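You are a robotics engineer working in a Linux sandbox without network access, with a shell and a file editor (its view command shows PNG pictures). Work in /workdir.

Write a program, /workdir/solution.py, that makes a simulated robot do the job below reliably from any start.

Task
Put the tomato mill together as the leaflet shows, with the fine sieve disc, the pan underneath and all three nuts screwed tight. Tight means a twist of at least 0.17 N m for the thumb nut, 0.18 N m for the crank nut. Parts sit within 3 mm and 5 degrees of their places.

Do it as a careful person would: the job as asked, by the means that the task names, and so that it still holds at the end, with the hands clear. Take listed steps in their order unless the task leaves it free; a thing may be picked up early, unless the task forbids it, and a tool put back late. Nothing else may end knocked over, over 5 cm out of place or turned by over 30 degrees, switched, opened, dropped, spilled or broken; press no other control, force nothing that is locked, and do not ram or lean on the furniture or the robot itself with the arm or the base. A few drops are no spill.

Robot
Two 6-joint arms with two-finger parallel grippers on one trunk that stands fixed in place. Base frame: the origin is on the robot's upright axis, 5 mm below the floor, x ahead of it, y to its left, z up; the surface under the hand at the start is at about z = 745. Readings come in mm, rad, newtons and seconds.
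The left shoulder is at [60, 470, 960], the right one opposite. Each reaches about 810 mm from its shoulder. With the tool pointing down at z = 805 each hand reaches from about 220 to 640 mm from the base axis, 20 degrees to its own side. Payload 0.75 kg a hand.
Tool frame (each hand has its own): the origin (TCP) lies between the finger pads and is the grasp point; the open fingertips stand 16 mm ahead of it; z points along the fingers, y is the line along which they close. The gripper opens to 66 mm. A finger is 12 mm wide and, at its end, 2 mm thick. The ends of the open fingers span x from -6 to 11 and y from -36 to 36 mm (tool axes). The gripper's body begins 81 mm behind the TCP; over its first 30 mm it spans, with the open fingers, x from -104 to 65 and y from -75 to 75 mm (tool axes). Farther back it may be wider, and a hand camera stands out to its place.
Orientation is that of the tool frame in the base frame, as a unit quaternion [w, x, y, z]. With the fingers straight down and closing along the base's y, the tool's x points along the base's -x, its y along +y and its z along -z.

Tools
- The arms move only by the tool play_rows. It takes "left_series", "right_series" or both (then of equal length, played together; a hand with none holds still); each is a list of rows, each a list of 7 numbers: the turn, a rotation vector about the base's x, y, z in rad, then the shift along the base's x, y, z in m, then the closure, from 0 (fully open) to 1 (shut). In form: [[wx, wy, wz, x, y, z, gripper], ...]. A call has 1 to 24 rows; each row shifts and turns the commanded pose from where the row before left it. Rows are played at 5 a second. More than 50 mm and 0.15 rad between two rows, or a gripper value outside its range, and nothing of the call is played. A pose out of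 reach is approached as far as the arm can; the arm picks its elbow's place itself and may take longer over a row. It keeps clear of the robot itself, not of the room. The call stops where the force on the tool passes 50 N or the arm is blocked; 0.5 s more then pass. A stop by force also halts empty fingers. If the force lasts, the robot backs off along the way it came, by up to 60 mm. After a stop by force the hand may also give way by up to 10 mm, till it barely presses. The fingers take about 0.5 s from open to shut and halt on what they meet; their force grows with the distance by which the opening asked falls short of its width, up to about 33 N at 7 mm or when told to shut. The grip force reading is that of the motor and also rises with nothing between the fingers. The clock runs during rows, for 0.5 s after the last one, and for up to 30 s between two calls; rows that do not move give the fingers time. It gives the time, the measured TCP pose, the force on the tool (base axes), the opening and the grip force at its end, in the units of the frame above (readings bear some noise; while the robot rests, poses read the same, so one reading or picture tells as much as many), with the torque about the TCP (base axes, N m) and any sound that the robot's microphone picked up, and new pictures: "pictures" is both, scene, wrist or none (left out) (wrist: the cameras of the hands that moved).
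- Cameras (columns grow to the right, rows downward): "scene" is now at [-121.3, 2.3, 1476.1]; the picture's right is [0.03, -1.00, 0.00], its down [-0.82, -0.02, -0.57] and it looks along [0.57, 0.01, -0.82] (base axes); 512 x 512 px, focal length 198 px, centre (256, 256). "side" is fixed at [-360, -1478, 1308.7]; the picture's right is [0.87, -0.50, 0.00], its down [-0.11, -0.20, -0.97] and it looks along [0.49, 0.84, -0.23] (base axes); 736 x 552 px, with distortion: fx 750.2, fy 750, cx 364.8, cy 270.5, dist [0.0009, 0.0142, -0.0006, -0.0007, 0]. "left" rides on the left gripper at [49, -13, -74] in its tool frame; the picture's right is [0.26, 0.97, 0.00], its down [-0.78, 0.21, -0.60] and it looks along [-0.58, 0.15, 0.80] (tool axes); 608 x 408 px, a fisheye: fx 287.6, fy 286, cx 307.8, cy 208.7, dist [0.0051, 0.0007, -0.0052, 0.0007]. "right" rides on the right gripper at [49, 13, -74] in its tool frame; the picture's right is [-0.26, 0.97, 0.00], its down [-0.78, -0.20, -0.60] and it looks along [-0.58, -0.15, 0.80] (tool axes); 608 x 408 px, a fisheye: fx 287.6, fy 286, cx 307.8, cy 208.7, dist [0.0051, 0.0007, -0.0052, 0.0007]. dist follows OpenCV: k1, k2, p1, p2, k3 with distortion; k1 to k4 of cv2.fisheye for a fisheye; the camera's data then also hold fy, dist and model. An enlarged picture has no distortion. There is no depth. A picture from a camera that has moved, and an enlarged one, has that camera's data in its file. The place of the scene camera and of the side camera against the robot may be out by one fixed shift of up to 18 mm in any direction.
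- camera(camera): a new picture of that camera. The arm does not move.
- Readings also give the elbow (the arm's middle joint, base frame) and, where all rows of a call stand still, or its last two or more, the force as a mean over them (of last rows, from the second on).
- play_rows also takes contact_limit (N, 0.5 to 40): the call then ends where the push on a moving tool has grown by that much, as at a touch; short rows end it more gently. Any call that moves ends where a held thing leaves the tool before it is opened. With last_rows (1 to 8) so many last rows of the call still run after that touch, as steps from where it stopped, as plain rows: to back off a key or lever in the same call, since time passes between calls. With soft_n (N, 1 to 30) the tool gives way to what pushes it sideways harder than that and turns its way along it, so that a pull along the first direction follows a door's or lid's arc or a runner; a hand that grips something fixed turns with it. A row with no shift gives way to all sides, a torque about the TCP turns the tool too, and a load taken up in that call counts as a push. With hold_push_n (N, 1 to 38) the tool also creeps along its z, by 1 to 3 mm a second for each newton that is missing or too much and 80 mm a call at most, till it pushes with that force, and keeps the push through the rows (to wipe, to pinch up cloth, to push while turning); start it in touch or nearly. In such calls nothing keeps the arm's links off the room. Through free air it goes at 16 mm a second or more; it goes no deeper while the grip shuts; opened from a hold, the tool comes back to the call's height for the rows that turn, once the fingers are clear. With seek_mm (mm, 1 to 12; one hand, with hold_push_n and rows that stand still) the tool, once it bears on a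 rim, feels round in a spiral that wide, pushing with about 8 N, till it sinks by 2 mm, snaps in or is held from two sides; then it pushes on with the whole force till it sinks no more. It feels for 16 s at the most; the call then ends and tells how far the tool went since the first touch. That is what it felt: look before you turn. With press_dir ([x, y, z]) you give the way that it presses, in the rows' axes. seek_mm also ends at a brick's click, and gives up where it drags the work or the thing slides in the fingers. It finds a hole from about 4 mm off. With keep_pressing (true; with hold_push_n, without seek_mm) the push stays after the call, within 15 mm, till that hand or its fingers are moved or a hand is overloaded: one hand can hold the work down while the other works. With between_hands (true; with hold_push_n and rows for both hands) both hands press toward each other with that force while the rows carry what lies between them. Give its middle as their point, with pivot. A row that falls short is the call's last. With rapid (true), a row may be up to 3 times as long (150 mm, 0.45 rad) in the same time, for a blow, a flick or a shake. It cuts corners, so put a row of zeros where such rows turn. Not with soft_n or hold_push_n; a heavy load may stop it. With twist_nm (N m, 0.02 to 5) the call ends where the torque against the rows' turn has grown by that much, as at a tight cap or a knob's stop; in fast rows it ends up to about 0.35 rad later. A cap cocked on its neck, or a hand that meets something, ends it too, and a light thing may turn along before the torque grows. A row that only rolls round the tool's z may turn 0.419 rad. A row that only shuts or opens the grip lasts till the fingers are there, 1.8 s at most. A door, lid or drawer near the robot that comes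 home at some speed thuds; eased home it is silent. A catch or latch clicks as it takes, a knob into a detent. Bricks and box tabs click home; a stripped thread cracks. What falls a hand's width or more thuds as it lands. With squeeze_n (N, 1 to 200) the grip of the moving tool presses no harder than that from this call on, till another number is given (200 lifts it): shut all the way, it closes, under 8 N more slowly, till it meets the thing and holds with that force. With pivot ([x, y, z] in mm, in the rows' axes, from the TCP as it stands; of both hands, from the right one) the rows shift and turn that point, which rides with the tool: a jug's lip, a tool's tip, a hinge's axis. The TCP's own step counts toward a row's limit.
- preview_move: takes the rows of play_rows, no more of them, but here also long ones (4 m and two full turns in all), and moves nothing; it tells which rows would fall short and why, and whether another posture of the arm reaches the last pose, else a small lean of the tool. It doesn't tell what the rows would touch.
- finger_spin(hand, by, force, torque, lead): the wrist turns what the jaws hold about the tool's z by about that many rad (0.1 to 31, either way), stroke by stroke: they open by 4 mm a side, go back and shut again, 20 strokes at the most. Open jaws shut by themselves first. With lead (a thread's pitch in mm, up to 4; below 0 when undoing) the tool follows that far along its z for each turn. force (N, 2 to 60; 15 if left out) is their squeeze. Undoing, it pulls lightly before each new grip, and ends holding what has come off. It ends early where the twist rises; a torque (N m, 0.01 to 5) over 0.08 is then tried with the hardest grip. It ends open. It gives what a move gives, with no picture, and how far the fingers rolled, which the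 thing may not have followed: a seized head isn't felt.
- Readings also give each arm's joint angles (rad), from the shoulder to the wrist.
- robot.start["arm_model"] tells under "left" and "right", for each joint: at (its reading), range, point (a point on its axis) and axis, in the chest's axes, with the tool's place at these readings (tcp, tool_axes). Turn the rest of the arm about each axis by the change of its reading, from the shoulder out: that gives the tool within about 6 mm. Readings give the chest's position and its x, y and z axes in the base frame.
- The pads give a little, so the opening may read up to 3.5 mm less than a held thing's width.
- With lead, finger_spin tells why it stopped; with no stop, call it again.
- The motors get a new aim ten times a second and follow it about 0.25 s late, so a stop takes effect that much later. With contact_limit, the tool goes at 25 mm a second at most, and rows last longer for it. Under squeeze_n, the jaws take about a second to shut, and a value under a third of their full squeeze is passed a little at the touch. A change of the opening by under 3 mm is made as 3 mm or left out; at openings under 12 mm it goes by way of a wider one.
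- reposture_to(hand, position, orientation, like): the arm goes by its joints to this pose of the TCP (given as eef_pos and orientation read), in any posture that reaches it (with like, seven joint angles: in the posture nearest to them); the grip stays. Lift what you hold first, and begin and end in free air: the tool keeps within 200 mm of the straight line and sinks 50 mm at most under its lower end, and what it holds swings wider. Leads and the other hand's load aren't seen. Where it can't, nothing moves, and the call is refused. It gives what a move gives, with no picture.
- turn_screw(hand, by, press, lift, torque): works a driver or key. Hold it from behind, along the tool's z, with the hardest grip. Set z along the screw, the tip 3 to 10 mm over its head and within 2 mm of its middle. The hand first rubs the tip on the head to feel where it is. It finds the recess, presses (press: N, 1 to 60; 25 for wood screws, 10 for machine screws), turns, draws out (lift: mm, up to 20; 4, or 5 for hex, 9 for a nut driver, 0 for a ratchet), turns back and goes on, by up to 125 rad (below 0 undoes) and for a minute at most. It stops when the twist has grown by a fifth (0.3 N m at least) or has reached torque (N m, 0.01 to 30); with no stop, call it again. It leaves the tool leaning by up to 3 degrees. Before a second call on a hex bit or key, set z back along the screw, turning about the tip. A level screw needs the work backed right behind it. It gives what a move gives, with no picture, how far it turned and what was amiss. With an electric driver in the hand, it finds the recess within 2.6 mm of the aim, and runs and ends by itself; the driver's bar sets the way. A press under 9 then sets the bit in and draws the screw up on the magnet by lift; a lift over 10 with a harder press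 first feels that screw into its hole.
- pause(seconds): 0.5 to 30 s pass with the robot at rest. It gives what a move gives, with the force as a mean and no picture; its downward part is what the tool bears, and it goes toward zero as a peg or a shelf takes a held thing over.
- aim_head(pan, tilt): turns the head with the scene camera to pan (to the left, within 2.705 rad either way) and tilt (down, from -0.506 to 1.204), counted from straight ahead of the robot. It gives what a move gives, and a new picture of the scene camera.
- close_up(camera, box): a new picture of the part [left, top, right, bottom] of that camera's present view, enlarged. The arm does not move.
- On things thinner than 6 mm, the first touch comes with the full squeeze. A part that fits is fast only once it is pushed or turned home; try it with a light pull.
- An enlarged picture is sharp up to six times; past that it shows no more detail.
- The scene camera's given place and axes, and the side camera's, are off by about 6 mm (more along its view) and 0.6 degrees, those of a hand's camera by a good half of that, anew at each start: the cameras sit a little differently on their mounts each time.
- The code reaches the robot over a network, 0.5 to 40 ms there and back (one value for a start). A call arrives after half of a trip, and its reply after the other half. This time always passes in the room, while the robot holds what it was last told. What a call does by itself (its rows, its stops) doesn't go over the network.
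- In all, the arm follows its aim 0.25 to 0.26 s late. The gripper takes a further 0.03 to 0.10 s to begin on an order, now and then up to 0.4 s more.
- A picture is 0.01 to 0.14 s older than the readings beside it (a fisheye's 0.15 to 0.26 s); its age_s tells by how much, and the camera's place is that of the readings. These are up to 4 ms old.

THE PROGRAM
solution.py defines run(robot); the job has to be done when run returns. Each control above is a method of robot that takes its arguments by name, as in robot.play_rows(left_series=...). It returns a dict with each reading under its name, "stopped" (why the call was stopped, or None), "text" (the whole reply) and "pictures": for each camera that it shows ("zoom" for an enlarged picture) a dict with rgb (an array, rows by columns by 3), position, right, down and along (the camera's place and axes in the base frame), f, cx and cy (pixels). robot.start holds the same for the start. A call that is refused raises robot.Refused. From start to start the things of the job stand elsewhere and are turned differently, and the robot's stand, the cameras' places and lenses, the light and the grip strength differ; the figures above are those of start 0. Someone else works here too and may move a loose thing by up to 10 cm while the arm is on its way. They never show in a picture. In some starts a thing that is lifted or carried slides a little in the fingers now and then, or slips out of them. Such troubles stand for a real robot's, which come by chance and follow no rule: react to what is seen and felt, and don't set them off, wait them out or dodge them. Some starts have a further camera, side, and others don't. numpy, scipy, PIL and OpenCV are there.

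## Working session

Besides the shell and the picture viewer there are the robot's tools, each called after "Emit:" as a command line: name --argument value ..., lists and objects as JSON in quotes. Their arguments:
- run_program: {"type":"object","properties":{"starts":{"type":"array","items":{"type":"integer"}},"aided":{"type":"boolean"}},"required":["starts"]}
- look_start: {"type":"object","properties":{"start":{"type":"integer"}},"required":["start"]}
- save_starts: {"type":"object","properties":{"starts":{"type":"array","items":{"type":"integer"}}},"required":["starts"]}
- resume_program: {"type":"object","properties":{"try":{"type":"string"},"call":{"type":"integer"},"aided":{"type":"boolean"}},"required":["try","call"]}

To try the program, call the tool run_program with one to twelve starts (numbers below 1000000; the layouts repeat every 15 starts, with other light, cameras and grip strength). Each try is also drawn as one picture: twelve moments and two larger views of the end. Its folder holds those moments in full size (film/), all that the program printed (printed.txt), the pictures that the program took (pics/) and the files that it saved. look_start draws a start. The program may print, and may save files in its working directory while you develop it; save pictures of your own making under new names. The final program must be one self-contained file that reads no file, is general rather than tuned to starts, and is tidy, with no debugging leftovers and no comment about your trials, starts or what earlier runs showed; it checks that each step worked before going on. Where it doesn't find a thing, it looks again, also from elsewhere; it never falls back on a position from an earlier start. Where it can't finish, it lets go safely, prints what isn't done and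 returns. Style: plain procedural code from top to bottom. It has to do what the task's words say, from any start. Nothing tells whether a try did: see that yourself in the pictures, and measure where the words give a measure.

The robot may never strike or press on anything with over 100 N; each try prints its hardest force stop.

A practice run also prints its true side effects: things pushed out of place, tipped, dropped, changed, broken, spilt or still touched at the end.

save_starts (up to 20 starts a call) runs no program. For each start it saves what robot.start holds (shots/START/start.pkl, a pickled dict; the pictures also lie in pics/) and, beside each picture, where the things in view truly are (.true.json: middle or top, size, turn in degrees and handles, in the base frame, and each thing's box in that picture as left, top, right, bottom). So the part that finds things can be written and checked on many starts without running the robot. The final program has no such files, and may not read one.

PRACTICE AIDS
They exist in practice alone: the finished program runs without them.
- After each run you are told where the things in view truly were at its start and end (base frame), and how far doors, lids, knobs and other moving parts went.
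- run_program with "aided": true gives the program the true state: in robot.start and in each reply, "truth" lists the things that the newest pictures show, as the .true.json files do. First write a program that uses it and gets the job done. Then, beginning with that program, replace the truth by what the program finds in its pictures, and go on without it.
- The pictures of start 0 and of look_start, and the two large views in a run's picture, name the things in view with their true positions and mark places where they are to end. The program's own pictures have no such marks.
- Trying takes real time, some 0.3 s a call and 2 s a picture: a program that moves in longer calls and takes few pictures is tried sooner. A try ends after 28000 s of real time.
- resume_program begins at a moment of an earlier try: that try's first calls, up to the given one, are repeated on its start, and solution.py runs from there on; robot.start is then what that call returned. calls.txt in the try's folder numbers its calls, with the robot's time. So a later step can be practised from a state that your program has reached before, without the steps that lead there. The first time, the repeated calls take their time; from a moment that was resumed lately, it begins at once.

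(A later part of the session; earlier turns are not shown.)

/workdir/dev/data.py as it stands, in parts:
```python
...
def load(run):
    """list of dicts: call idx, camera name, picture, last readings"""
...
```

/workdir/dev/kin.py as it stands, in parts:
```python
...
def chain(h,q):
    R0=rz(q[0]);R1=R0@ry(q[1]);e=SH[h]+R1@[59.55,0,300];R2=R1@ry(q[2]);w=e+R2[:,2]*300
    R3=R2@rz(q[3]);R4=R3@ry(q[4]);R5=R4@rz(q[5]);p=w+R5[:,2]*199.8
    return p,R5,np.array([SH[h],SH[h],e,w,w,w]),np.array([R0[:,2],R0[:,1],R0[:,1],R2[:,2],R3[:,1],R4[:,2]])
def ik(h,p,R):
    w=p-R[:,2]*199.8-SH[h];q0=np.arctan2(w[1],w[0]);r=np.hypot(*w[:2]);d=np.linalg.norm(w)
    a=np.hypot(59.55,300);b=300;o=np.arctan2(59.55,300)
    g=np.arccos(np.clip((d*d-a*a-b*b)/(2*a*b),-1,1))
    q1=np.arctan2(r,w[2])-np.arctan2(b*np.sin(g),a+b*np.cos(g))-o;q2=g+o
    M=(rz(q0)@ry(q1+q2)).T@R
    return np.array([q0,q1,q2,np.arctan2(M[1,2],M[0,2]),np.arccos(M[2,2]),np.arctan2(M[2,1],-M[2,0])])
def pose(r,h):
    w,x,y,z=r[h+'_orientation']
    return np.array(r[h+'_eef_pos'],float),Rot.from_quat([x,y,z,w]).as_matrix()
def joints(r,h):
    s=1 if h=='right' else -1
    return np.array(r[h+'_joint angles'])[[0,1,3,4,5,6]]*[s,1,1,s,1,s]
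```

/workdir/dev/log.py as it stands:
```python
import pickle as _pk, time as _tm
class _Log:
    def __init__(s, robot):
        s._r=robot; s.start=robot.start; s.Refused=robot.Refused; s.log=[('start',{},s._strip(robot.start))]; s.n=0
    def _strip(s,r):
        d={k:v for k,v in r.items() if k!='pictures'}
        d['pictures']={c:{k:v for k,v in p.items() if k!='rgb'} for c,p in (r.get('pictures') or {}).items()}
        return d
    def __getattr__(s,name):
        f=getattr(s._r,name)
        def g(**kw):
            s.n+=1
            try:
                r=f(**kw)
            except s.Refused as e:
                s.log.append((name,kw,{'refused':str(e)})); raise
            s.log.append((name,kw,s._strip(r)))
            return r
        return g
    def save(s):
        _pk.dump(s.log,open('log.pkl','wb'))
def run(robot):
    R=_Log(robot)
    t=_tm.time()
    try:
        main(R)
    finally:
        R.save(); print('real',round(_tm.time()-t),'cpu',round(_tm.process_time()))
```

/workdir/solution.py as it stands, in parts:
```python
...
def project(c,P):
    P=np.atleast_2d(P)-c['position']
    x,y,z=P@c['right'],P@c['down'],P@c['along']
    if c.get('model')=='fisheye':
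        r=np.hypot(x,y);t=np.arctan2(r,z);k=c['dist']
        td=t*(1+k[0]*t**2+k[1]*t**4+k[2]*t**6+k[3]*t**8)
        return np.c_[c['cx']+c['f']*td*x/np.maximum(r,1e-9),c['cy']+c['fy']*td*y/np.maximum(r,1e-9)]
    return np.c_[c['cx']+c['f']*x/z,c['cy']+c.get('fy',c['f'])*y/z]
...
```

Emit:
run_program --starts '[1,2]' --aided true

```text
start 1: the program ran to its end; ended at 263 s after 258 calls; force stops 0; side effects: none; picture: runs/007_start1/film.png
truly, at the start (base frame, mm): mill frame middle [609.0, 85.0, 830.0], turned -84.0 degrees; catch pan middle [565.0, 436.0, 778.0], turned -86.0 degrees; fine sieve disc middle [487.0, 281.0, 765.0], turned -86.0 degrees; paddle rotor middle [621.0, -135.0, 811.0], turned -95.0 degrees; coil spring middle [633.0, -271.0, 773.0], turned -95.0 degrees; cross bar middle [516.0, -178.0, 770.0], turned -95.0 degrees; crank middle [588.0, -228.0, 775.0], turned -95.0 degrees; thumb nut middle [461.0, -101.0, 763.0], turned -95.0 degrees; thumb nut middle [455.0, -168.0, 763.0], turned -95.0 degrees; crank nut middle [448.0, -240.0, 764.0], turned -95.0 degrees; crank board middle [550.0, -182.0, 760.0], turned -95.0 degrees
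truly, at the end (base frame, mm): mill frame middle [609.0, 85.0, 830.0], turned -84.0 degrees; catch pan middle [565.0, 436.0, 778.0], turned -86.0 degrees; fine sieve disc middle [487.0, 281.0, 765.0], turned -86.0 degrees; paddle rotor middle [621.0, -135.0, 811.0], turned -95.0 degrees; coil spring middle [633.0, -271.0, 773.0], turned -95.0 degrees; cross bar middle [516.0, -178.0, 770.0], turned -95.0 degrees; crank middle [588.0, -228.0, 775.0], turned -95.0 degrees; thumb nut middle [461.0, -101.0, 763.0], turned -95.0 degrees; thumb nut middle [455.0, -168.0, 763.0], turned -95.0 degrees; crank nut middle [448.0, -240.0, 764.0], turned -95.0 degrees; crank board middle [550.0, -182.0, 760.0], turned -95.0 degrees; checked towel middle [578.0, -519.0, 769.0], its own corners [[549.0, -513.0, 747.0], [668.0, -457.0, 747.0], [684.0, -547.0, 747.0], [442.0, -629.0, 748.0]], 23% lying open
[297.3, -60.7, 922.9] [1.1, 1.8, 4.5]
[297.3, -60.7, 922.9] [0.8, 1.6, 3.4]
[297.3, -60.7, 922.9] [0.5, 0.6, 3.9]
real 130 cpu 1

start 2: the program ran to its end; ended at 271 s after 258 calls; force stops 0; side effects: none; picture: runs/007_start2/film.png
truly, at the start (base frame, mm): mill frame middle [585.0, 72.0, 816.0], turned -92.0 degrees; catch pan middle [546.0, 431.0, 766.0], turned -86.0 degrees; fine sieve disc middle [469.0, 276.0, 753.0], turned -86.0 degrees; paddle rotor middle [627.0, -131.0, 798.0], turned -81.0 degrees; coil spring middle [672.0, -258.0, 760.0], turned -81.0 degrees; cross bar middle [538.0, -198.0, 757.0], turned -81.0 degrees; crank middle [619.0, -228.0, 763.0], turned -81.0 degrees; thumb nut middle [466.0, -138.0, 750.0], turned -81.0 degrees; thumb nut middle [476.0, -204.0, 750.0], turned -81.0 degrees; crank nut middle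 [488.0, -274.0, 752.0], turned -81.0 degrees; crank board middle [571.0, -193.0, 747.0], turned -81.0 degrees; pan board middle [535.0, 355.0, 739.0], turned -86.0 degrees; coarse sieve disc middle [613.0, 285.0, 755.0], turned -86.0 degrees; checked towel middle [558.0, -524.0, 756.0], its own corners [[529.0, -518.0, 735.0], [648.0, -462.0, 735.0], [664.0, -551.0, 735.0], [421.0, -633.0, 735.0]], 23% lying open
truly, at the end (base frame, mm): mill frame middle [585.0, 72.0, 816.0], turned -92.0 degrees; catch pan middle [546.0, 431.0, 766.0], turned -86.0 degrees; fine sieve disc middle [469.0, 276.0, 753.0], turned -86.0 degrees; paddle rotor middle [627.0, -131.0, 798.0], turned -81.0 degrees; coil spring middle [672.0, -258.0, 760.0], turned -81.0 degrees; cross bar middle [538.0, -198.0, 757.0], turned -81.0 degrees; crank middle [619.0, -228.0, 763.0], turned -81.0 degrees; thumb nut middle [466.0, -138.0, 750.0], turned -81.0 degrees; thumb nut middle [476.0, -204.0, 750.0], turned -81.0 degrees; crank nut middle [488.0, -274.0, 752.0], turned -81.0 degrees; crank board middle [571.0, -193.0, 747.0], turned -81.0 degrees; checked towel middle [558.0, -524.0, 756.0], its own corners [[529.0, -518.0, 735.0], [648.0, -462.0, 735.0], [664.0, -551.0, 735.0], [421.0, -633.0, 735.0]], 23% lying open
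[300.4, -60.5, 924.9] [0.9, 0.8, 4.0]
[300.4, -60.5, 924.8] [0.4, 1.4, 3.6]
[300.4, -60.5, 924.8] [1.1, 1.5, 4.3]
real 134 cpu 1
```

```bash
cd /workdir; python3 -c "import matplotlib; print(matplotlib.__version__)"; cat > dev/plot.py <<'E'
import numpy as np,cv2
COL=[(200,0,0),(0,0,220),(0,150,0),(0,150,200),(150,0,150),(0,0,0)]
def plot(series,title='',W=330,H=240,line=True):
    im=np.full((H,W,3),255,'u1')
    xs=np.concatenate([s[0] for s in series]);ys=np.concatenate([s[1] for s in series])
    x0,x1,y0,y1=xs.min(),xs.max(),ys.min(),ys.max()
    f=lambda x,y:(int(45+(x-x0)/(x1-x0+1e-12)*(W-55)),int(H-20-(y-y0)/(y1-y0+1e-12)*(H-40)))
    cv2.line(im,f(x0,0),f(x1,0),(200,200,200));cv2.line(im,f(0,y0),f(0,y1),(200,200,200))
    for (x,y),c in zip(series,COL):
        P=[f(a,b) for a,b in zip(x,y)]
        for p in P: cv2.circle(im,p,2,c,-1)
        if line: cv2.polylines(im,[np.array(P)],False,c)
    for t,p in((f'{y1:.3g}',(0,22)),(f'{y0:.3g}',(0,H-20)),(f'{x0:.3g}',(40,H-4)),(f'{x1:.3g}',(W-45,H-4)),(title,(90,12))): cv2.putText(im,t,p,0,0.4,(0,0,0))
    return im
def grid(ims,cols,out='/tmp/m.png'):
    ims=list(ims)
    while len(ims)%cols: ims.append(ims[0]*0)
    cv2.imwrite(out,np.vstack([np.hstack(ims[i:i+cols]) for i in range(0,len(ims),cols)]))
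E
cat > /tmp/a.py <<'E'
import sys,pickle;sys.path.insert(0,'dev')
from kin import *;from plot import *
h='right';ims=[]
A={}
for s in(1,2):
    D=pickle.load(open(f'runs/007_start{s}/D.pkl','rb'))
    J=np.array([d[0] for d in D]);qc=np.array([d[1] for d in D]);q=np.array([ik(h,*pose(d[2],h)) for d in D]);qj=np.array([joints(d[2],h) for d in D])
    print((q-qj).mean(0)*1000,(q-qj).std(0)*1000)
    tau=[]
    for d,qq in zip(D,q):
        t,R,P,Ax=chain(h,qq);tau.append([Ax[j]@(np.cross(t-P[j],d[2][h+'_ft_force'])/1000+d[2][h+'_wrist_torque']) for j in range(6)])
    A[s]=(J,qc,q,np.array(tau))
for j in range(6):
    ims.append(plot([((qc[J==j,j]-qc[31,j])*1000,(q[J==j,j]-qc[31,j])*1000) for J,qc,q,tau in A.values()],f'j{j} q vs cmd'))
for j in range(6):
    ims.append(plot([((q-qc)[m,j]*1000,tau[m,j]) for J,qc,q,tau in A.values() for m in ((J==j)|(J==6),J==7)],f'j{j} tau vs q-cmd',line=False))
for j in range(6):
    ims.append(plot([(np.clip(np.diff(qc[:,j]),-.15,.15)[m[1:]],(q-qc)[1:][m[1:],j]*1000) for J,qc,q,tau in A.values() for m in ((J==6),J==7)],f'j{j} q-cmd vs step',line=False))
grid(ims,3)
E
python3 /tmp/a.py
```

```text
[ 0.14 -0.25  0.39  0.1  -0.9   0.95] [0.68 0.77 1.21 1.23 1.32 1.42]
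[ 0.27  0.07  0.19 -0.   -0.74  0.91] [0.63 0.73 1.15 1.06 1.31 1.29]Traceback (most recent call last):
  File "<string>", line 1, in <module>
    import matplotlib; print(matplotlib.__version__)
    ^^^^^^^^^^^^^^^^^
ModuleNotFoundError: No module named 'matplotlib'
```

View /tmp/m.png

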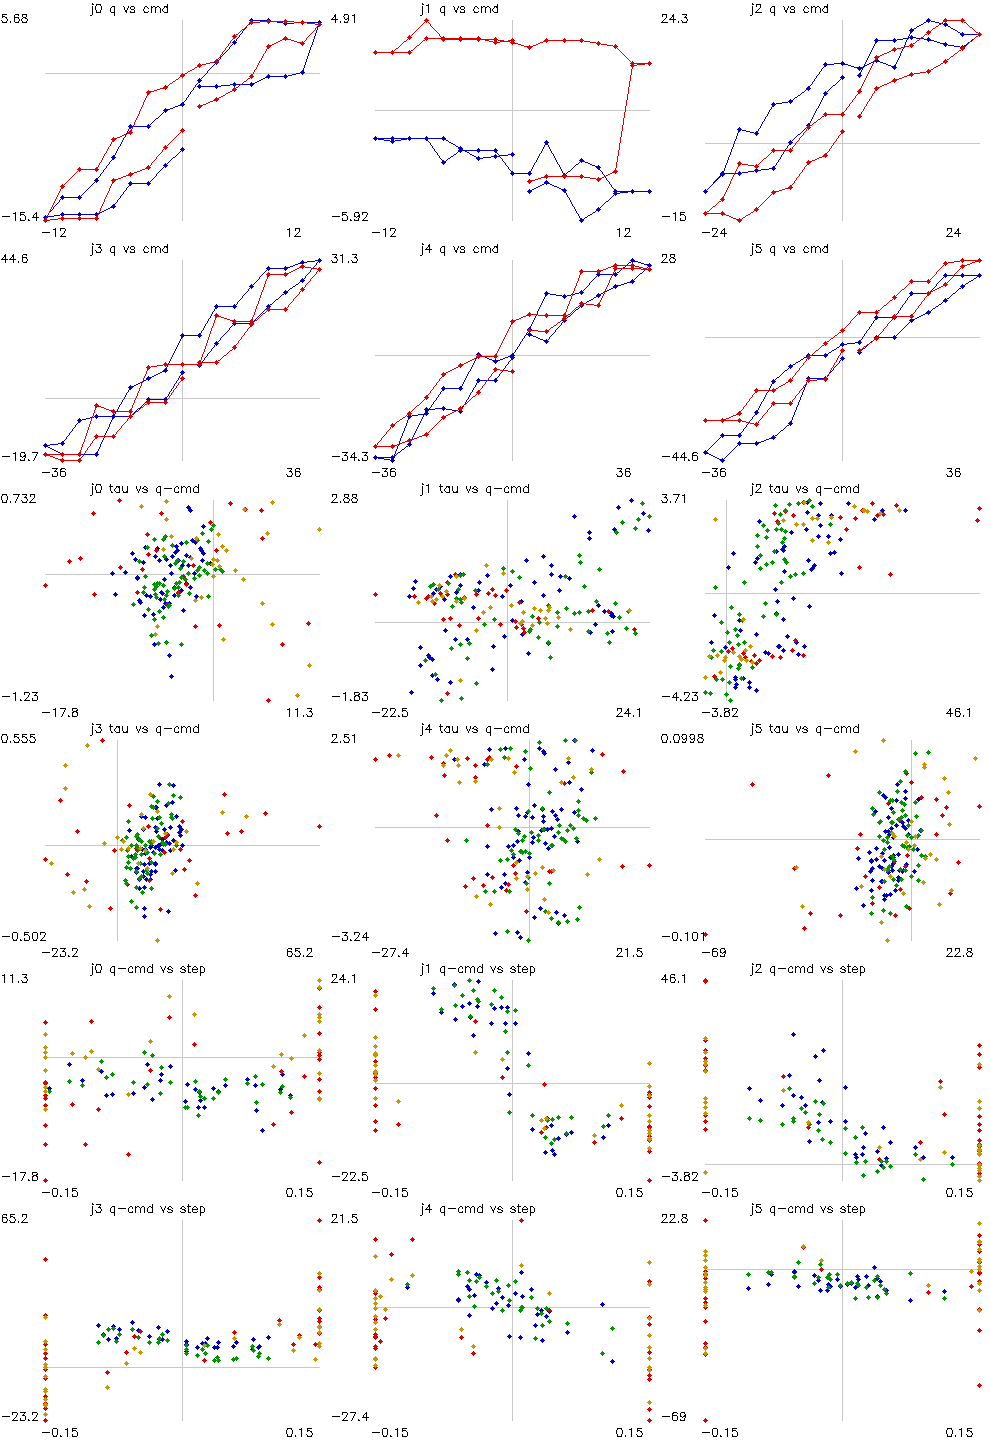

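```bash
cd /workdir; cat > /tmp/a.py <<'E'
import sys,pickle;sys.path.insert(0,'dev')
from kin import *;from plot import *
h='right';ims=[]
D=pickle.load(open(f'runs/007_start1/D.pkl','rb'))
q0=D[31][1]
for d in D[:24]+D[32:44]+D[160:176]:
    t,R=pose(d[2],h);q=ik(h,t,R)
    print(d[0],d[2]['time_s'],round((d[1]-q0)[d[0]]*1000,1),np.round((q-q0)*1000,1),np.round((joints(d[2],h)-q0)*1000),t-chain(h,d[1])[0],d[2][h+'_ft_force'])
E
python3 /tmp/a.py
```

```text
0 14.6 1.5 [-1.4 -8.3 10.  13.2  0.1 -2.1] [-1. -6.  7. 12.  3. -3.] [-2.28 -1.56  1.1 ] [-2.8, -4.2, 1.1]
0 15.3 3.0 [-1.4 -8.3 10.  13.2  0.1 -2.1] [-1. -6.  7. 12.  3. -3.] [-1.67 -1.92  1.1 ] [-2.7, -4.0, 0.1]
0 16.0 4.5 [-1.1 -5.2  7.9 12.5  1.8 -1.7] [-1. -4.  7. 12.  3. -3.] [-0.95 -2.18  0.2 ] [-4.3, -6.9, -0.8]
0 16.7 6.0 [-1.1 -3.1  4.8 12.5  2.8 -6.1] [-1. -4.  7. 12.  1. -8.] [-0.04 -2.03  0.1 ] [0.9, 2.7, 3.2]
0 17.4 7.5 [-0.3 -3.5  5.4 12.5  2.5 -5.3] [-1. -4.  7. 12.  1. -8.] [ 0.18 -2.29  0.1 ] [1.6, 1.6, 2.8]
0 18.1 9.0 [-0.3 -3.5  5.4 12.5  2.5 -5.3] [-1. -4.  7. 12.  1. -8.] [ 0.8  -2.64  0.1 ] [1.4, 2.4, 2.5]
0 18.9 10.5 [ 0.2 -5.2  8.3 13.2 -1.3 -6.8] [ 1. -4.  7. 12.  1. -8.] [ 1.12 -2.8   0.1 ] [1.6, 1.8, 2.5]
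0 19.6 12.0 [ 5.4 -5.2  7.6 13.2 -0.7 -6.1] [ 6. -4.  7. 12.  1. -8.] [-0.36 -1.85  0.3 ] [-0.4, -1.5, 1.3]
0 20.3 10.5 [ 5.4 -5.2  7.6 13.2 -0.7 -6.1] [ 6. -4.  7. 12.  1. -8.] [-0.98 -1.5   0.3 ] [-0.9, -1.6, 0.4]
0 21.0 9.0 [ 5.3 -5.5  8.  13.2 -0.8 -6.2] [ 6. -4.  7. 12.  1. -8.] [-1.6  -1.24  0.3 ] [-0.9, -0.7, 0.6]
0 21.7 7.5 [ 5.7 -5.3  7.7 12.5  2.  -8.3] [ 6. -4.  7. 12.  5. -8.] [-2.52 -1.29  0.3 ] [-2.0, -4.1, 0.0]
0 22.4 6.0 [ 5.7 -5.3  7.8 12.5  2.  -5.5] [ 6. -4.  7. 12.  5. -6.] [-3.14 -0.93  0.3 ] [0.1, 0.6, 0.8]
0 23.1 4.5 [ 3.3 -5.5  8.4 13.2 -1.2 -6.4] [ 4. -4.  7. 12.  1. -6.] [-2.65 -0.68  0.2 ] [1.0, 2.6, 2.5]
0 23.9 3.0 [ 1.1 -6.1 11.4 13.2 -3.6 -5.9] [ 1. -4.  9. 12. -0. -6.] [-2.57 -1.12 -0.4 ] [2.2, 5.0, 1.8]
0 24.6 1.5 [-0.7 -5.6 12.4 12.5 -2.3 -7.5] [-1. -4. 11. 12. -0. -8.] [-2.58 -1.76 -0.9 ] [2.4, 5.6, 2.1]
0 25.3 0.0 [ -3.3  -5.1  11.9  12.5  -2.3 -10.1] [ -3.  -4.  11.  12.  -0. -10.] [-2.1 -1.9 -1. ] [0.1, 0.5, 0.6]
0 26.0 -1.5 [ -3.9  -4.9  11.5  12.5  -2.1 -10.7] [ -4.  -4.  11.  12.  -0. -11.] [-2.41 -1.64 -1.  ] [1.8, 2.5, 2.0]
0 26.7 -3.0 [-5.6 -3.9 14.1 11.7 -2.9 -7.8] [ -6.  -4.  14.  12.  -2. -10.] [-2.53 -2.28 -2.2 ] [2.1, 6.2, 2.2]
0 27.4 -4.5 [-5.6 -3.9 14.1 11.7 -2.9 -7.8] [ -6.  -4.  14.  12.  -2. -10.] [-3.14 -1.92 -2.2 ] [2.1, 4.0, 1.8]
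0 28.1 -6.0 [-8.8 -4.5 15.5 13.5 -4.7 -9.7] [ -8.  -4.  14.  12.  -2. -10.] [-2.76 -2.15 -2.3 ] [1.7, 2.3, 2.0]
0 28.8 -7.5 [-11.3  -5.4  16.5  13.5  -4.9  -9.5] [-10.  -4.  14.  12.  -2. -10.] [-2.47 -2.59 -2.2 ] [0.9, 2.4, 1.3]
0 29.6 -9.0 [-13.1  -4.8  15.7  13.5  -4.5  -9.5] [-13.  -4.  14.  12.  -2. -10.] [-2.28 -2.52 -2.2 ] [0.1, -0.4, 1.1]
0 30.3 -10.5 [-13.1  -4.8  15.7  13.5  -4.5  -9.5] [-13.  -4.  14.  12.  -2. -10.] [-2.89 -2.16 -2.2 ] [0.4, 0.8, 0.9]
0 31.0 -12.0 [-15.2  -5.1  16.4  13.5  -5.   -8.9] [-15.  -4.  14.  12.  -2. -10.] [-2.7  -2.39 -2.3 ] [-0.6, -1.0, -0.7]
1 37.4 1.5 [-8.  -4.4 12.5 13.9  2.6 -6.2] [-8. -4. 12. 12.  3. -6.] [-0.97 -3.85 -0.79] [-3.0, -4.4, 0.1]
1 38.1 3.0 [-8.1 -3.9 11.7 13.9  2.9 -6.3] [-8. -4. 12. 12.  1. -6.] [-0.84 -3.69 -0.07] [0.0, -0.9, 1.4]
1 38.8 4.5 [-7.6 -4.3 12.4 12.8  0.9 -5.6] [-8. -4. 12. 12.  1. -6.] [-0.71 -3.44  0.64] [-3.3, -5.0, 1.9]
1 39.5 6.0 [-7.8 -5.9 17.5 13.5 -5.3 -6. ] [-8. -4. 16. 12. -2. -6.] [-0.77 -3.49  0.65] [2.9, 5.0, 2.8]
1 40.2 7.5 [-7.9 -5.4 16.9 13.5 -5.3 -6.1] [-6. -4. 16. 12. -4. -6.] [-0.64 -3.33  1.26] [-0.3, -0.9, 1.8]
1 41.0 9.0 [-7.2 -4.5 16.1 11.8 -4.4 -4.9] [-6. -3. 16. 12. -4. -4.] [-0.61 -3.27  1.77] [-1.6, -2.5, 2.1]
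1 41.7 10.5 [-7.2 -4.4 16.3 11.8 -4.7 -4.9] [-6. -3. 16. 12. -4. -4.] [-0.57 -3.21  2.39] [-1.7, -3.4, 1.9]
1 42.4 12.0 [-6.9 -4.4 17.7 12.5 -8.8 -4.9] [-6. -3. 16. 12. -6. -6.] [-0.54 -2.66  2.7 ] [0.8, 1.8, 3.8]
1 43.1 10.5 [-6.9 -4.4 17.7 12.5 -8.8 -4.9] [-6. -3. 16. 12. -6. -6.] [-0.57 -2.71  1.99] [-0.8, -1.5, 2.3]
1 43.8 9.0 [-6.9 -4.4 17.7 12.5 -8.8 -4.9] [-6. -3. 16. 12. -6. -6.] [-0.61 -2.77  1.27] [-1.2, -1.0, 1.9]
1 44.5 7.5 [-6.7 -3.1 16.3 11.8 -5.9 -4.4] [-6. -3. 16. 12. -6. -4.] [-0.74 -3.03  0.36] [-3.3, -4.9, 0.5]
1 45.2 6.0 [-7.1 -2.7 16.4 12.1 -1.9 -4.9] [-6. -1. 16. 12. -2. -4.] [-1.07 -3.89 -0.55] [-5.0, -8.7, -1.0]
5 129.4 4.5 [-4.8 -0.8 10.5 12.8 -0.7 -5.4] [-4. -1. 11. 12. -0. -6.] [-1.6 -2.3 -2.6] [0.5, 1.8, 0.7]
5 130.1 9.0 [-4.8 -0.9 10.5 12.8 -0.7 -0. ] [-4. -1. 11. 12. -0.  1.] [-1.6 -2.3 -2.6] [2.0, 3.8, 0.7]
5 130.8 13.5 [-4.8 -0.9 10.5 12.8 -0.7 -0. ] [-4. -1. 11. 12. -0.  1.] [-1.6 -2.3 -2.6] [2.0, 1.0, 0.2]
5 131.5 18.0 [-4.8 -0.9 10.6 12.9 -0.8  6.2] [-4. -1. 11. 12. -0.  6.] [-1.6 -2.3 -2.6] [-0.8, -1.7, 0.6]
5 132.2 22.5 [-4.7 -1.4 11.3 12.9 -1.1  8.9] [-4. -1. 11. 12. -0.  8.] [-1.7 -2.4 -2.6] [-1.4, -2.6, -1.4]
5 132.9 27.0 [-4.8 -1.7 11.8 12.9 -1.3 13.3] [-4. -1. 11. 12.  1. 13.] [-1.7 -2.5 -2.6] [-1.8, -3.2, -1.4]
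5 133.6 31.5 [-4.3 -1.2 11.1 12.2  1.7 18.5] [-4. -1. 11. 12.  3. 18.] [-2.  -2.8 -2.6] [-5.0, -7.7, -1.6]
5 134.3 36.0 [-4.5 -2.3 11.6 13.3  4.  22.5] [-4. -1. 11. 12.  5. 22.] [-2.4 -3.2 -2.2] [-4.1, -7.6, -2.1]
5 135.1 31.5 [-4.5 -2.3 11.6 13.3  4.  22.5] [-4. -1. 11. 12.  5. 22.] [-2.4 -3.2 -2.2] [-4.7, -7.6, -1.6]
5 135.8 27.0 [-4.5 -2.3 11.6 13.3  4.  22.5] [-4. -1. 11. 12.  5. 22.] [-2.4 -3.2 -2.2] [-3.9, -8.0, -2.1]
5 136.5 22.5 [-4.9 -1.6 10.6 10.4  3.5 15.7] [-4. -1. 11.  9.  5. 17.] [-1.6 -3.3 -2.3] [-1.0, 0.1, 0.9]
5 137.2 18.0 [-4.9 -1.6 10.6 10.4  3.5 15.7] [-4. -1. 11.  9.  5. 17.] [-1.6 -3.3 -2.3] [-1.2, -1.4, 0.8]
5 137.9 13.5 [-4.7 -1.6 11.8 15.8 -0.6  7.2] [-4. -1. 11. 14.  1.  6.] [-2.3 -2.3 -2.6] [-1.4, -1.5, 0.1]
5 138.6 9.0 [-4.7 -1.6 11.8 15.8 -0.6  7.2] [-4. -1. 11. 14.  1.  6.] [-2.3 -2.3 -2.6] [-0.4, -1.5, 0.0]
5 139.3 4.5 [-3.7 -1.5 11.6 13.9  0.5 -1.9] [-4. -1. 11. 16.  1. -4.] [-2.5 -2.4 -2.6] [-2.6, -3.8, -1.0]
5 140.0 0.0 [-4.1 -1.1 11.  15.   2.5 -2.7] [-4. -1. 11. 16.  3. -4.] [-2.6 -2.6 -2.6] [-4.3, -7.3, -2.0]
```

```bash
cd /workdir
mkdir -p src; cat > src/10_arm.py <<'E'
import cv2
import numpy as np
from scipy.optimize import least_squares
from scipy.spatial.transform import Rotation

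HANDS = ('left', 'right')
SIDE = {'left': 1, 'right': -1}
UP = np.array([0., 0., 1.])

# The arms: link lengths in mm, and half the slack that friction gives each joint in rad.
SHOULDER = {hand: np.array([60., 470. * SIDE[hand], 960.]) for hand in HANDS}
UPPER_ARM = np.array([59.55, 0., 300.])
FOREARM, WRIST = 300., 199.8
SLACK = np.array([2., 15., 4., 2.5, 3., 3.]) / 1000

# What the program knows: the robot, its newest readings, the calibration and where the things are.
S = {}


class Trouble(Exception):
    """A step did not work out."""


# ---------------------------------------------------------------- poses (4 x 4 matrices, mm)

def shift(x, y=None, z=None):
    T = np.eye(4)
    T[:3, 3] = x if y is None else (x, y, z)
    return T


def turn(vector):
    T = np.eye(4)
    T[:3, :3] = cv2.Rodrigues(np.array(vector, float))[0]
    return T


def rx(degrees):
    return turn([np.radians(degrees), 0, 0])


def ry(degrees):
    return turn([0, np.radians(degrees), 0])


def rz(degrees):
    return turn([0, 0, np.radians(degrees)])


def inv(T):
    return np.linalg.inv(T)


def norm(v):
    return np.linalg.norm(v, axis=-1)


def unit(v):
    return v / np.maximum(norm(v), 1e-9)[..., None]


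def apply(T, points):
    return np.asarray(points, float) @ T[:3, :3].T + T[:3, 3]


def wrap(degrees, period=360):
    return (degrees + period / 2) % period - period / 2


def bearing(v):
    return np.degrees(np.arctan2(v[1], v[0]))


def yaw_of(T):
    return bearing([T[0, 0] + T[1, 1], T[1, 0] - T[0, 1]])


def tilt_of(T):
    return np.degrees(np.arccos(np.clip(T[2, 2], -1, 1)))


def between(A, B):
    """The turn and the shift, along the base's axes, that lead from A to B."""
    return np.r_[Rotation.from_matrix(B[:3, :3] @ A[:3, :3].T).as_rotvec(), B[:3, 3] - A[:3, 3]]


def stepped(T, step):
    """T turned about its own origin and shifted, along the base's axes."""
    N = turn(step[:3]) @ T
    N[:3, 3] = T[:3, 3] + step[3:6]
    return N


def raised(T, height):
    return shift(0, 0, height) @ T


def tool_pose(point, heading, lean=0., roll=0.):
    """The tool at a point. Its camera looks toward the heading and its fingers lean that way; then it rolls."""
    return shift(point) @ rz(heading) @ ry(-lean) @ rz(roll) @ ry(180)


# ---------------------------------------------------------------- kinematics

def forward(hand, q):
    a = np.degrees(q)
    return (shift(SHOULDER[hand]) @ rz(a[0]) @ ry(a[1]) @ shift(UPPER_ARM) @ ry(a[2]) @ shift(0, 0, FOREARM)
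            @ rz(a[3]) @ ry(a[4]) @ rz(a[5]) @ shift(0, 0, WRIST))


def inverse(hand, T):
    wrist = T[:3, 3] - WRIST * T[:3, 2] - SHOULDER[hand]
    upper, crook = norm(UPPER_ARM), np.arctan2(UPPER_ARM[0], UPPER_ARM[2])
    bend = np.arccos(np.clip((wrist @ wrist - upper ** 2 - FOREARM ** 2) / (2 * upper * FOREARM), -1, 1))
    waist = np.arctan2(wrist[1], wrist[0])
    shoulder = (np.arctan2(norm(wrist[:2]), wrist[2]) - crook
                - np.arctan2(FOREARM * np.sin(bend), upper + FOREARM * np.cos(bend)))
    M = (turn([0, 0, waist]) @ turn([0, shoulder + bend + crook, 0])).T @ T
    return np.array([waist, shoulder, bend + crook, np.arctan2(M[1, 2], M[0, 2]),
                     np.arccos(np.clip(M[2, 2], -1, 1)), np.arctan2(M[2, 1], -M[2, 0])])


def reachable(hand, T):
    q = inverse(hand, T)
    return q[1] < 1.17 and 0.5 < q[2] < 2.9 and abs(q[3]) < 2 and 0.2 < q[4] < 2.12 and abs(q[5]) < 2.85


def true_pose(hand, reading):
    return forward(hand, inverse(hand, reading) + S['offsets'][hand])


def read_pose(hand):
    w, x, y, z = S['now'][hand + '_orientation']
    return shift(S['now'][hand + '_eef_pos']) @ turn(Rotation.from_quat([x, y, z, w]).as_rotvec())


def tool(hand):
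    """Where the tool truly is."""
    return true_pose(hand, read_pose(hand))


def gap(hand):
    return S['now'][hand + '_finger_gap']


# ---------------------------------------------------------------- moving

def play(hand, aims, rest=0, **options):
    """Commands a series of joint angles, a row or more each, and notes how far the joints stay behind."""
    last = forward(hand, inverse(hand, read_pose(hand)) + S['lag'][hand])
    rows = []
    for q in aims:
        pose = forward(hand, q)
        step = between(last, pose)
        count = int(max(norm(step[:3]) / 0.148, norm(step[3:]) / 49)) + 1
        rows += [np.r_[step[:3] / count, step[3:] / count / 1000, S['closure'][hand]].tolist()] * count
        last = pose
    rows += [[0.] * 6 + [S['closure'][hand]]] * rest
    for first in range(0, len(rows), 24):
        S['now'] = S['robot'].play_rows(**{hand + '_series': rows[first:first + 24]}, **options)
        if S['now']['stopped'] or 'out of reach' in S['now']['text']:
            S['lag'][hand] = np.zeros(6)
            raise Trouble('the %s arm stopped: %s' % (hand, S['now']['stopped'] or 'out of reach'))
    S['lag'][hand] = inverse(hand, last) - inverse(hand, read_pose(hand))


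def move(hand, *poses, speed=30., rest=0):
    """Goes through the poses in straight lines at so many mm a row, leading each joint by its slack."""
    last = tool(hand)
    path = [inverse(hand, last)]
    for pose in poses:
        step = between(last, pose)
        count = int(max(norm(step[3:]) / speed, norm(step[:3]) / min(0.125, speed / 120))) + 1
        path += [inverse(hand, stepped(last, step * (k + 1) / count)) for k in range(count)]
        last = pose
    lead, aims = np.clip(S['lag'][hand], -SLACK, SLACK), []
    for before, q in zip(path, path[1:]):
        lead = np.clip(lead + (q - before) * [1, 8, 1, 1, 1, 1], -SLACK, SLACK)
        aims.append(q - S['offsets'][hand] + lead)
    play(hand, aims, rest)
    S['lag'][hand] = np.clip(S['lag'][hand], -SLACK, SLACK)


def settle(hand, goal, within=0.4, height=0.8, point=(0, 0, 0), tries=8):
    """Trims the tool onto the goal. The shoulder sticks, so the other joints make the small corrections."""
    target = goal @ shift(point)
    weights = np.array([60, 60, 100, 1, 1, 0.7])
    for attempt in range(tries):
        q = inverse(hand, tool(hand))
        here = forward(hand, q) @ shift(point)
        error = between(here, target)
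        if norm(error[3:5]) < within and abs(error[5]) < height and norm(error[:3] * [1, 1, 3]) < 0.012 + within / 100:
            break
        if abs(inverse(hand, goal)[1] - q[1]) > 0.012 and attempt < tries - 3:
            move(hand, goal, speed=4)
            continue
        free = [0, 2, 3, 4, 5]
        J = np.array([between(here, forward(hand, q + 1e-4 * np.eye(6)[j]) @ shift(point)) / 1e-4 for j in free]).T
        change = np.zeros(6)
        change[free] = np.linalg.lstsq(J * weights[:, None], error * weights, rcond=None)[0]
        lag = S['lag'][hand]
        lead = np.clip(lag + change, np.minimum(-SLACK / 2, lag), np.maximum(SLACK / 2, lag))
        play(hand, [q - S['offsets'][hand] + change + lead])


def jaws(hand, opening, squeeze=200):
    """Opens the fingers to so many mm, or shuts them at 0."""
    S['closure'][hand] = float(np.clip(1 - opening / 66, 0, 1))
    play(hand, [], rest=2, squeeze_n=squeeze)
    return gap(hand)


E
cat > src/20_camera.py <<'E'
# ---------------------------------------------------------------- cameras

def given_place(picture):
    axes = np.c_[picture['right'], picture['down'], picture['along']]
    return shift(picture['position']) @ turn(Rotation.from_matrix(axes).as_rotvec())


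def camera_place(camera, given):
    """Where a camera truly is, from where it is said to be."""
    if camera != 'scene':
        given = true_pose(camera, given @ inv(S['mount'][camera])) @ S['mount'][camera]
    return given @ stepped(np.eye(4), S['askew'][camera])


def snap(camera, box):
    picture = S['robot'].close_up(camera=camera, box=[int(round(v)) for v in box])['pictures']['zoom']
    given = given_place(picture)
    return {'camera': camera, 'rgb': np.ascontiguousarray(picture['rgb'], np.uint8), 'f': picture['f'],
            'centre': np.array([picture['cx'], picture['cy']]) - 0.5,
            'given': given, 'place': camera_place(camera, given),
            'hands': [(tool(hand), gap(hand)) for hand in HANDS]}


def look(camera, point, radius):
    """An enlarged picture of what lies within the radius round a point."""
    lens = S['lens'][camera]
    given = given_place(lens) if camera == 'scene' else read_pose(camera) @ S['mount'][camera]
    x, y, z = apply(inv(camera_place(camera, given)), point)
    if camera == 'scene':
        middle, half = np.array([x, y]) / z, radius / z
    else:
        middle, half = unit(np.array([x, y])) * np.arctan2(np.hypot(x, y), z), np.arctan(radius / norm([x, y, z]))
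    size = np.array(lens['rgb'].shape[1::-1])
    half = np.clip(half * lens['f'], size[0] / 12, size[1] / 2 - 4)
    middle = np.clip(middle * lens['f'] + [lens['cx'], lens['cy']], half, size - half)
    return snap(camera, np.r_[middle - half, middle + half])


def project(view, points):
    local = (points - view['place'][:3, 3]) @ view['place'][:3, :3]
    return local[..., :2] / np.maximum(local[..., 2:], 1.) * view['f'] + view['centre']


def rays(view, pixels):
    flat = (np.atleast_2d(pixels) - view['centre']) / view['f']
    return unit(np.c_[flat, np.ones(len(flat))]) @ view['place'][:3, :3].T


# ---------------------------------------------------------------- calibration

def parked(hand):
    return tool_pose([300, 480 * SIDE[hand], 1060], 0)


def matched_spots(views):
    """Pairs of pictures, with the pixels at which both show the same spots."""
    sift = cv2.SIFT_create(1800, contrastThreshold=0.008, enable_precise_upscale=True)
    found, pairs = [], []
    for view in views:
        dark = (cv2.GaussianBlur(view['rgb'].max(2), (0, 0), 2) < 75).astype(np.uint8)
        robot = cv2.dilate(cv2.erode(dark, np.ones((15, 15))), np.ones((31, 31)))
        keys, marks = sift.detectAndCompute(cv2.cvtColor(view['rgb'], cv2.COLOR_RGB2GRAY), 1 - robot)
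        if len(keys) > 20:
            found.append((view, np.array([key.pt for key in keys]), np.sqrt(marks / marks.sum(1, keepdims=True))))
    for index, (a, pixels_a, marks_a) in enumerate(found):
        for b, pixels_b, marks_b in found[:index]:
            if a['camera'] == b['camera'] == 'scene':
                continue
            alike = marks_a @ marks_b.T
            own, partner = np.arange(len(alike)), alike.argmax(1)
            best, mutual = alike.max(1), alike.argmax(0)[partner] == own
            alike[own, partner] = 0
            clear = mutual & (1 - best < 0.6 * (1 - alike.max(1)))
            if clear.sum() < 16:
                continue
            at_a, at_b = pixels_a[clear], pixels_b[partner[clear]]
            agree = cv2.findEssentialMat((at_a - a['centre']) / a['f'], (at_b - b['centre']) / b['f'], np.eye(3),
                                         cv2.RANSAC, 0.999, 0.004)[1]
            if agree is not None and agree.sum() >= 14:
                pairs.append((a, b, at_a[agree.ravel() > 0], at_b[agree.ravel() > 0]))
    return pairs


def solve_calibration(views):
    """Finds the joints' offsets, the cameras' seats and the table's height that make all pictures agree."""
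    pairs = matched_spots(views)
    for camera in HANDS + ('scene',):
        if sum(len(at) for a, b, at, _ in pairs if camera in (a['camera'], b['camera'])) < 150:
            raise Trouble('the %s camera shows too little to calibrate by' % camera)
    seat = [0.006, 0.006, 0.006, 3, 3, 6]
    spread = np.r_[[0.01, 0.01, 0.015, 0.04, 0.04, 0.04] * 2, seat, seat, np.multiply(seat, 3)]

    def misses(x):
        values = (x * spread).reshape(5, 6)
        S['offsets'] = dict(zip(HANDS, values[:2]))
        S['askew'] = dict(zip(HANDS + ('scene',), values[2:]))
        for view in views:
            view['place'] = camera_place(view['camera'], view['given'])
        out = [np.repeat(x / 3, 16)]
        for a, b, at_a, at_b in pairs:
            base = unit(a['place'][:3, 3] - b['place'][:3, 3])
            ray_a, ray_b = rays(a, at_a), rays(b, at_b)
            across_a, across_b = np.cross(base, ray_a), np.cross(base, ray_b)
            out.append((across_a * ray_b).sum(1) / np.hypot(norm(across_a), norm(across_b)) / 0.001)
        return np.concatenate(out)

    x = least_squares(misses, np.zeros(30), loss='soft_l1', f_scale=3, max_nfev=10).x
    x = least_squares(misses, x, loss='cauchy', max_nfev=15).x
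    if np.median(abs(misses(x))) > 1.5:
        raise Trouble('the pictures do not agree on a calibration')
    heights = []
    for a, b, at_a, at_b in pairs:
        ray_a, ray_b = rays(a, at_a), rays(b, at_b)
        across = np.cross(ray_a, ray_b)
        reach = (np.cross(b['place'][:3, 3] - a['place'][:3, 3], ray_b) * across).sum(1) / (norm(across) ** 2 + 1e-12)
        heights += list((a['place'][2, 3] + reach * ray_a[:, 2])[norm(across) > 0.25])
    heights = np.array(heights)
    levels = np.arange(715., 775.)
    counts = np.array([(abs(heights - level) < 1.5).sum() for level in levels])
    lowest = levels[np.argmax(counts > 0.25 * counts.max())]
    S['table'] = np.median(heights[abs(heights - lowest - 1) < 3])
    print('calib', len(pairs), len(heights), np.median(abs(misses(x))), S['table'], counts, S['offsets'], S['askew'])  # DEV


def calibration_views(hand, drift):
    """Pictures of the work from postures that move every joint."""
    views = []
    for x, y, z, heading, lean, roll in (
            (330, 400, 1000, -25, 10, 0), (440, 400, 940, -25, 0, -55), (480, 300, 960, -25, 20, -80),
            (470, 220, 990, -30, 20, 50), (400, 300, 930, 20, 0, 0), (330, 250, 900, -35, 15, 25),
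            (300, 120, 930, -70, 15, 80), (290, 30, 970, -55, 0, 30), (350, 130, 1000, -20, 25, -25),
            (400, 230, 1020, -50, -10, 0)):
        side = SIDE[hand]
        move(hand, tool_pose([x - drift, y * side, z + drift], heading * side, lean, roll * side), speed=40, rest=3)
        views.append(snap(hand, [104, 4, 504, 404]))
    move(hand, parked(hand), speed=45)
    return views


def calibrate(robot):
    S.update(robot=robot, now=robot.start, lens=dict(robot.start['pictures']),
             closure={hand: 0. for hand in HANDS}, lag={hand: np.zeros(6) for hand in HANDS},
             offsets={hand: np.zeros(6) for hand in HANDS},
             askew={camera: np.zeros(6) for camera in HANDS + ('scene',)})
    S['mount'] = {hand: inv(read_pose(hand)) @ given_place(S['lens'][hand]) for hand in HANDS}
    for hand in HANDS:
        move(hand, parked(hand), speed=45)
    S['lens']['scene'] = robot.aim_head(pan=0., tilt=0.85)['pictures']['scene']
    views = []
    for drift in (0, 15, 30):
        views += calibration_views('left', drift) + calibration_views('right', drift)
        views += [look('scene', [x + drift, y, 750], 210) for x in (450, 680) for y in (-450, -150, 150, 400)]
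        try:
            return solve_calibration(views)
        except Trouble as trouble:
            print(trouble)
    raise Trouble('the arms and cameras could not be calibrated')


E
cat > dev/build.sh <<'E'
#!/bin/sh
# usage: dev/build.sh mainfile  (mainfile defines main(robot))
cd /workdir
(cat src/[1-8]*.py; echo "np.set_printoptions(precision=3,suppress=True,linewidth=200)"; cat dev/devtools.py "$@" dev/log.py) > solution.py
python3 -m py_compile solution.py
E
chmod +x dev/build.sh
cat > dev/devtools.py <<'E'
import pickle as _pk
_VIEWS=[]
_snap=snap
def snap(camera,box):
    v=_snap(camera,box)
    v['id']=len(_VIEWS)
    _VIEWS.append({k:(a.copy() if hasattr(a,'copy') else a) for k,a in v.items() if k!='rgb'}|{'call':S['robot'].n,'tag':S.get('tag','')})
    return v
def save_state(name):
    _pk.dump({k:v for k,v in S.items() if k not in('robot','lens')}|{'lens':{c:{a:(b if a!='rgb' else b.shape) for a,b in p.items()} for c,p in S['lens'].items()},'call':S['robot'].n},open('state_%s.pkl'%name,'wb'))
def save_views():
    _pk.dump(_VIEWS,open('views.pkl','wb'))
def load_state(robot,blob):
    import base64
    S.update(_pk.loads(base64.b64decode(blob)));S['robot']=robot
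    for p in S['lens'].values(): p['rgb']=np.zeros(p['rgb'],'u1')
    if 'left_eef_pos' in robot.start: S['now']=robot.start
def ps(T):
    return '[%.1f %.1f %.1f yaw %.1f tilt %.1f (%.1f %.1f)]'%(*T[:3,3],yaw_of(T),tilt_of(T),*np.degrees(T[:2,2]))
E
sed -i 's/        R.save(); print/        R.save(); save_views(); save_state("end"); print/' dev/log.py
cat > dev/e5.py <<'E'
def main(robot):
    calibrate(robot)
    save_state('calib')
    T={t['name']:t for t in robot.camera(camera='scene')['truth']}
    for t in robot.start['truth']: T.setdefault(t['name'],t)
    for n in T:
        S['tag']='scene '+n; look('scene',T[n]['centre'],100)
    for h,names in(('right',['thumb nut','crank nut','cross bar','crank','coil spring','paddle rotor']),('left',['catch pan','fine sieve disc','mill frame'])):
        for n in names:
            if n not in T: continue
            c=np.array(T[n]['centre']);b=bearing(c-SHOULDER[h]);S['tag']=n
            for db,lean,back in((0,30,0),(-25,50,70),(25,50,70)):
                p=np.r_[c[:2]-back*rz(b+db)[:2,0],T[n]['foot_top_z'][1]+45]
                if n in('crank','coil spring'): p[2]+=25
                G=tool_pose(p,b+db,lean)
                if not reachable(h,G): print('unreach',n);continue
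                n0=robot.n
                A=tool(h).copy();A[2,3]=max(A[2,3],G[2,3]);B=G.copy();B[2,3]=A[2,3]
                move(h,*[x for x in (A,B) if reachable(h,x)],G);e0=between(tool(h),G);settle(h,G);play(h,[],2)
                print(n,e0,robot.n-n0,between(tool(h),G))
                look(h,c,max(T[n]['size'])*0.62+8)
        move(h,raised(tool(h)@shift(0,0,-60),40),parked(h))
    move('right',tool_pose([300,-150,900],40))
    for o in (66,40,24,10,0):
        S['tag']='fingers';print(o,jaws('right',o));play('right',[],2);look('right',tool('right')[:3,3],70)
E
dev/build.sh dev/e5.py
```

```text
(no output)
```

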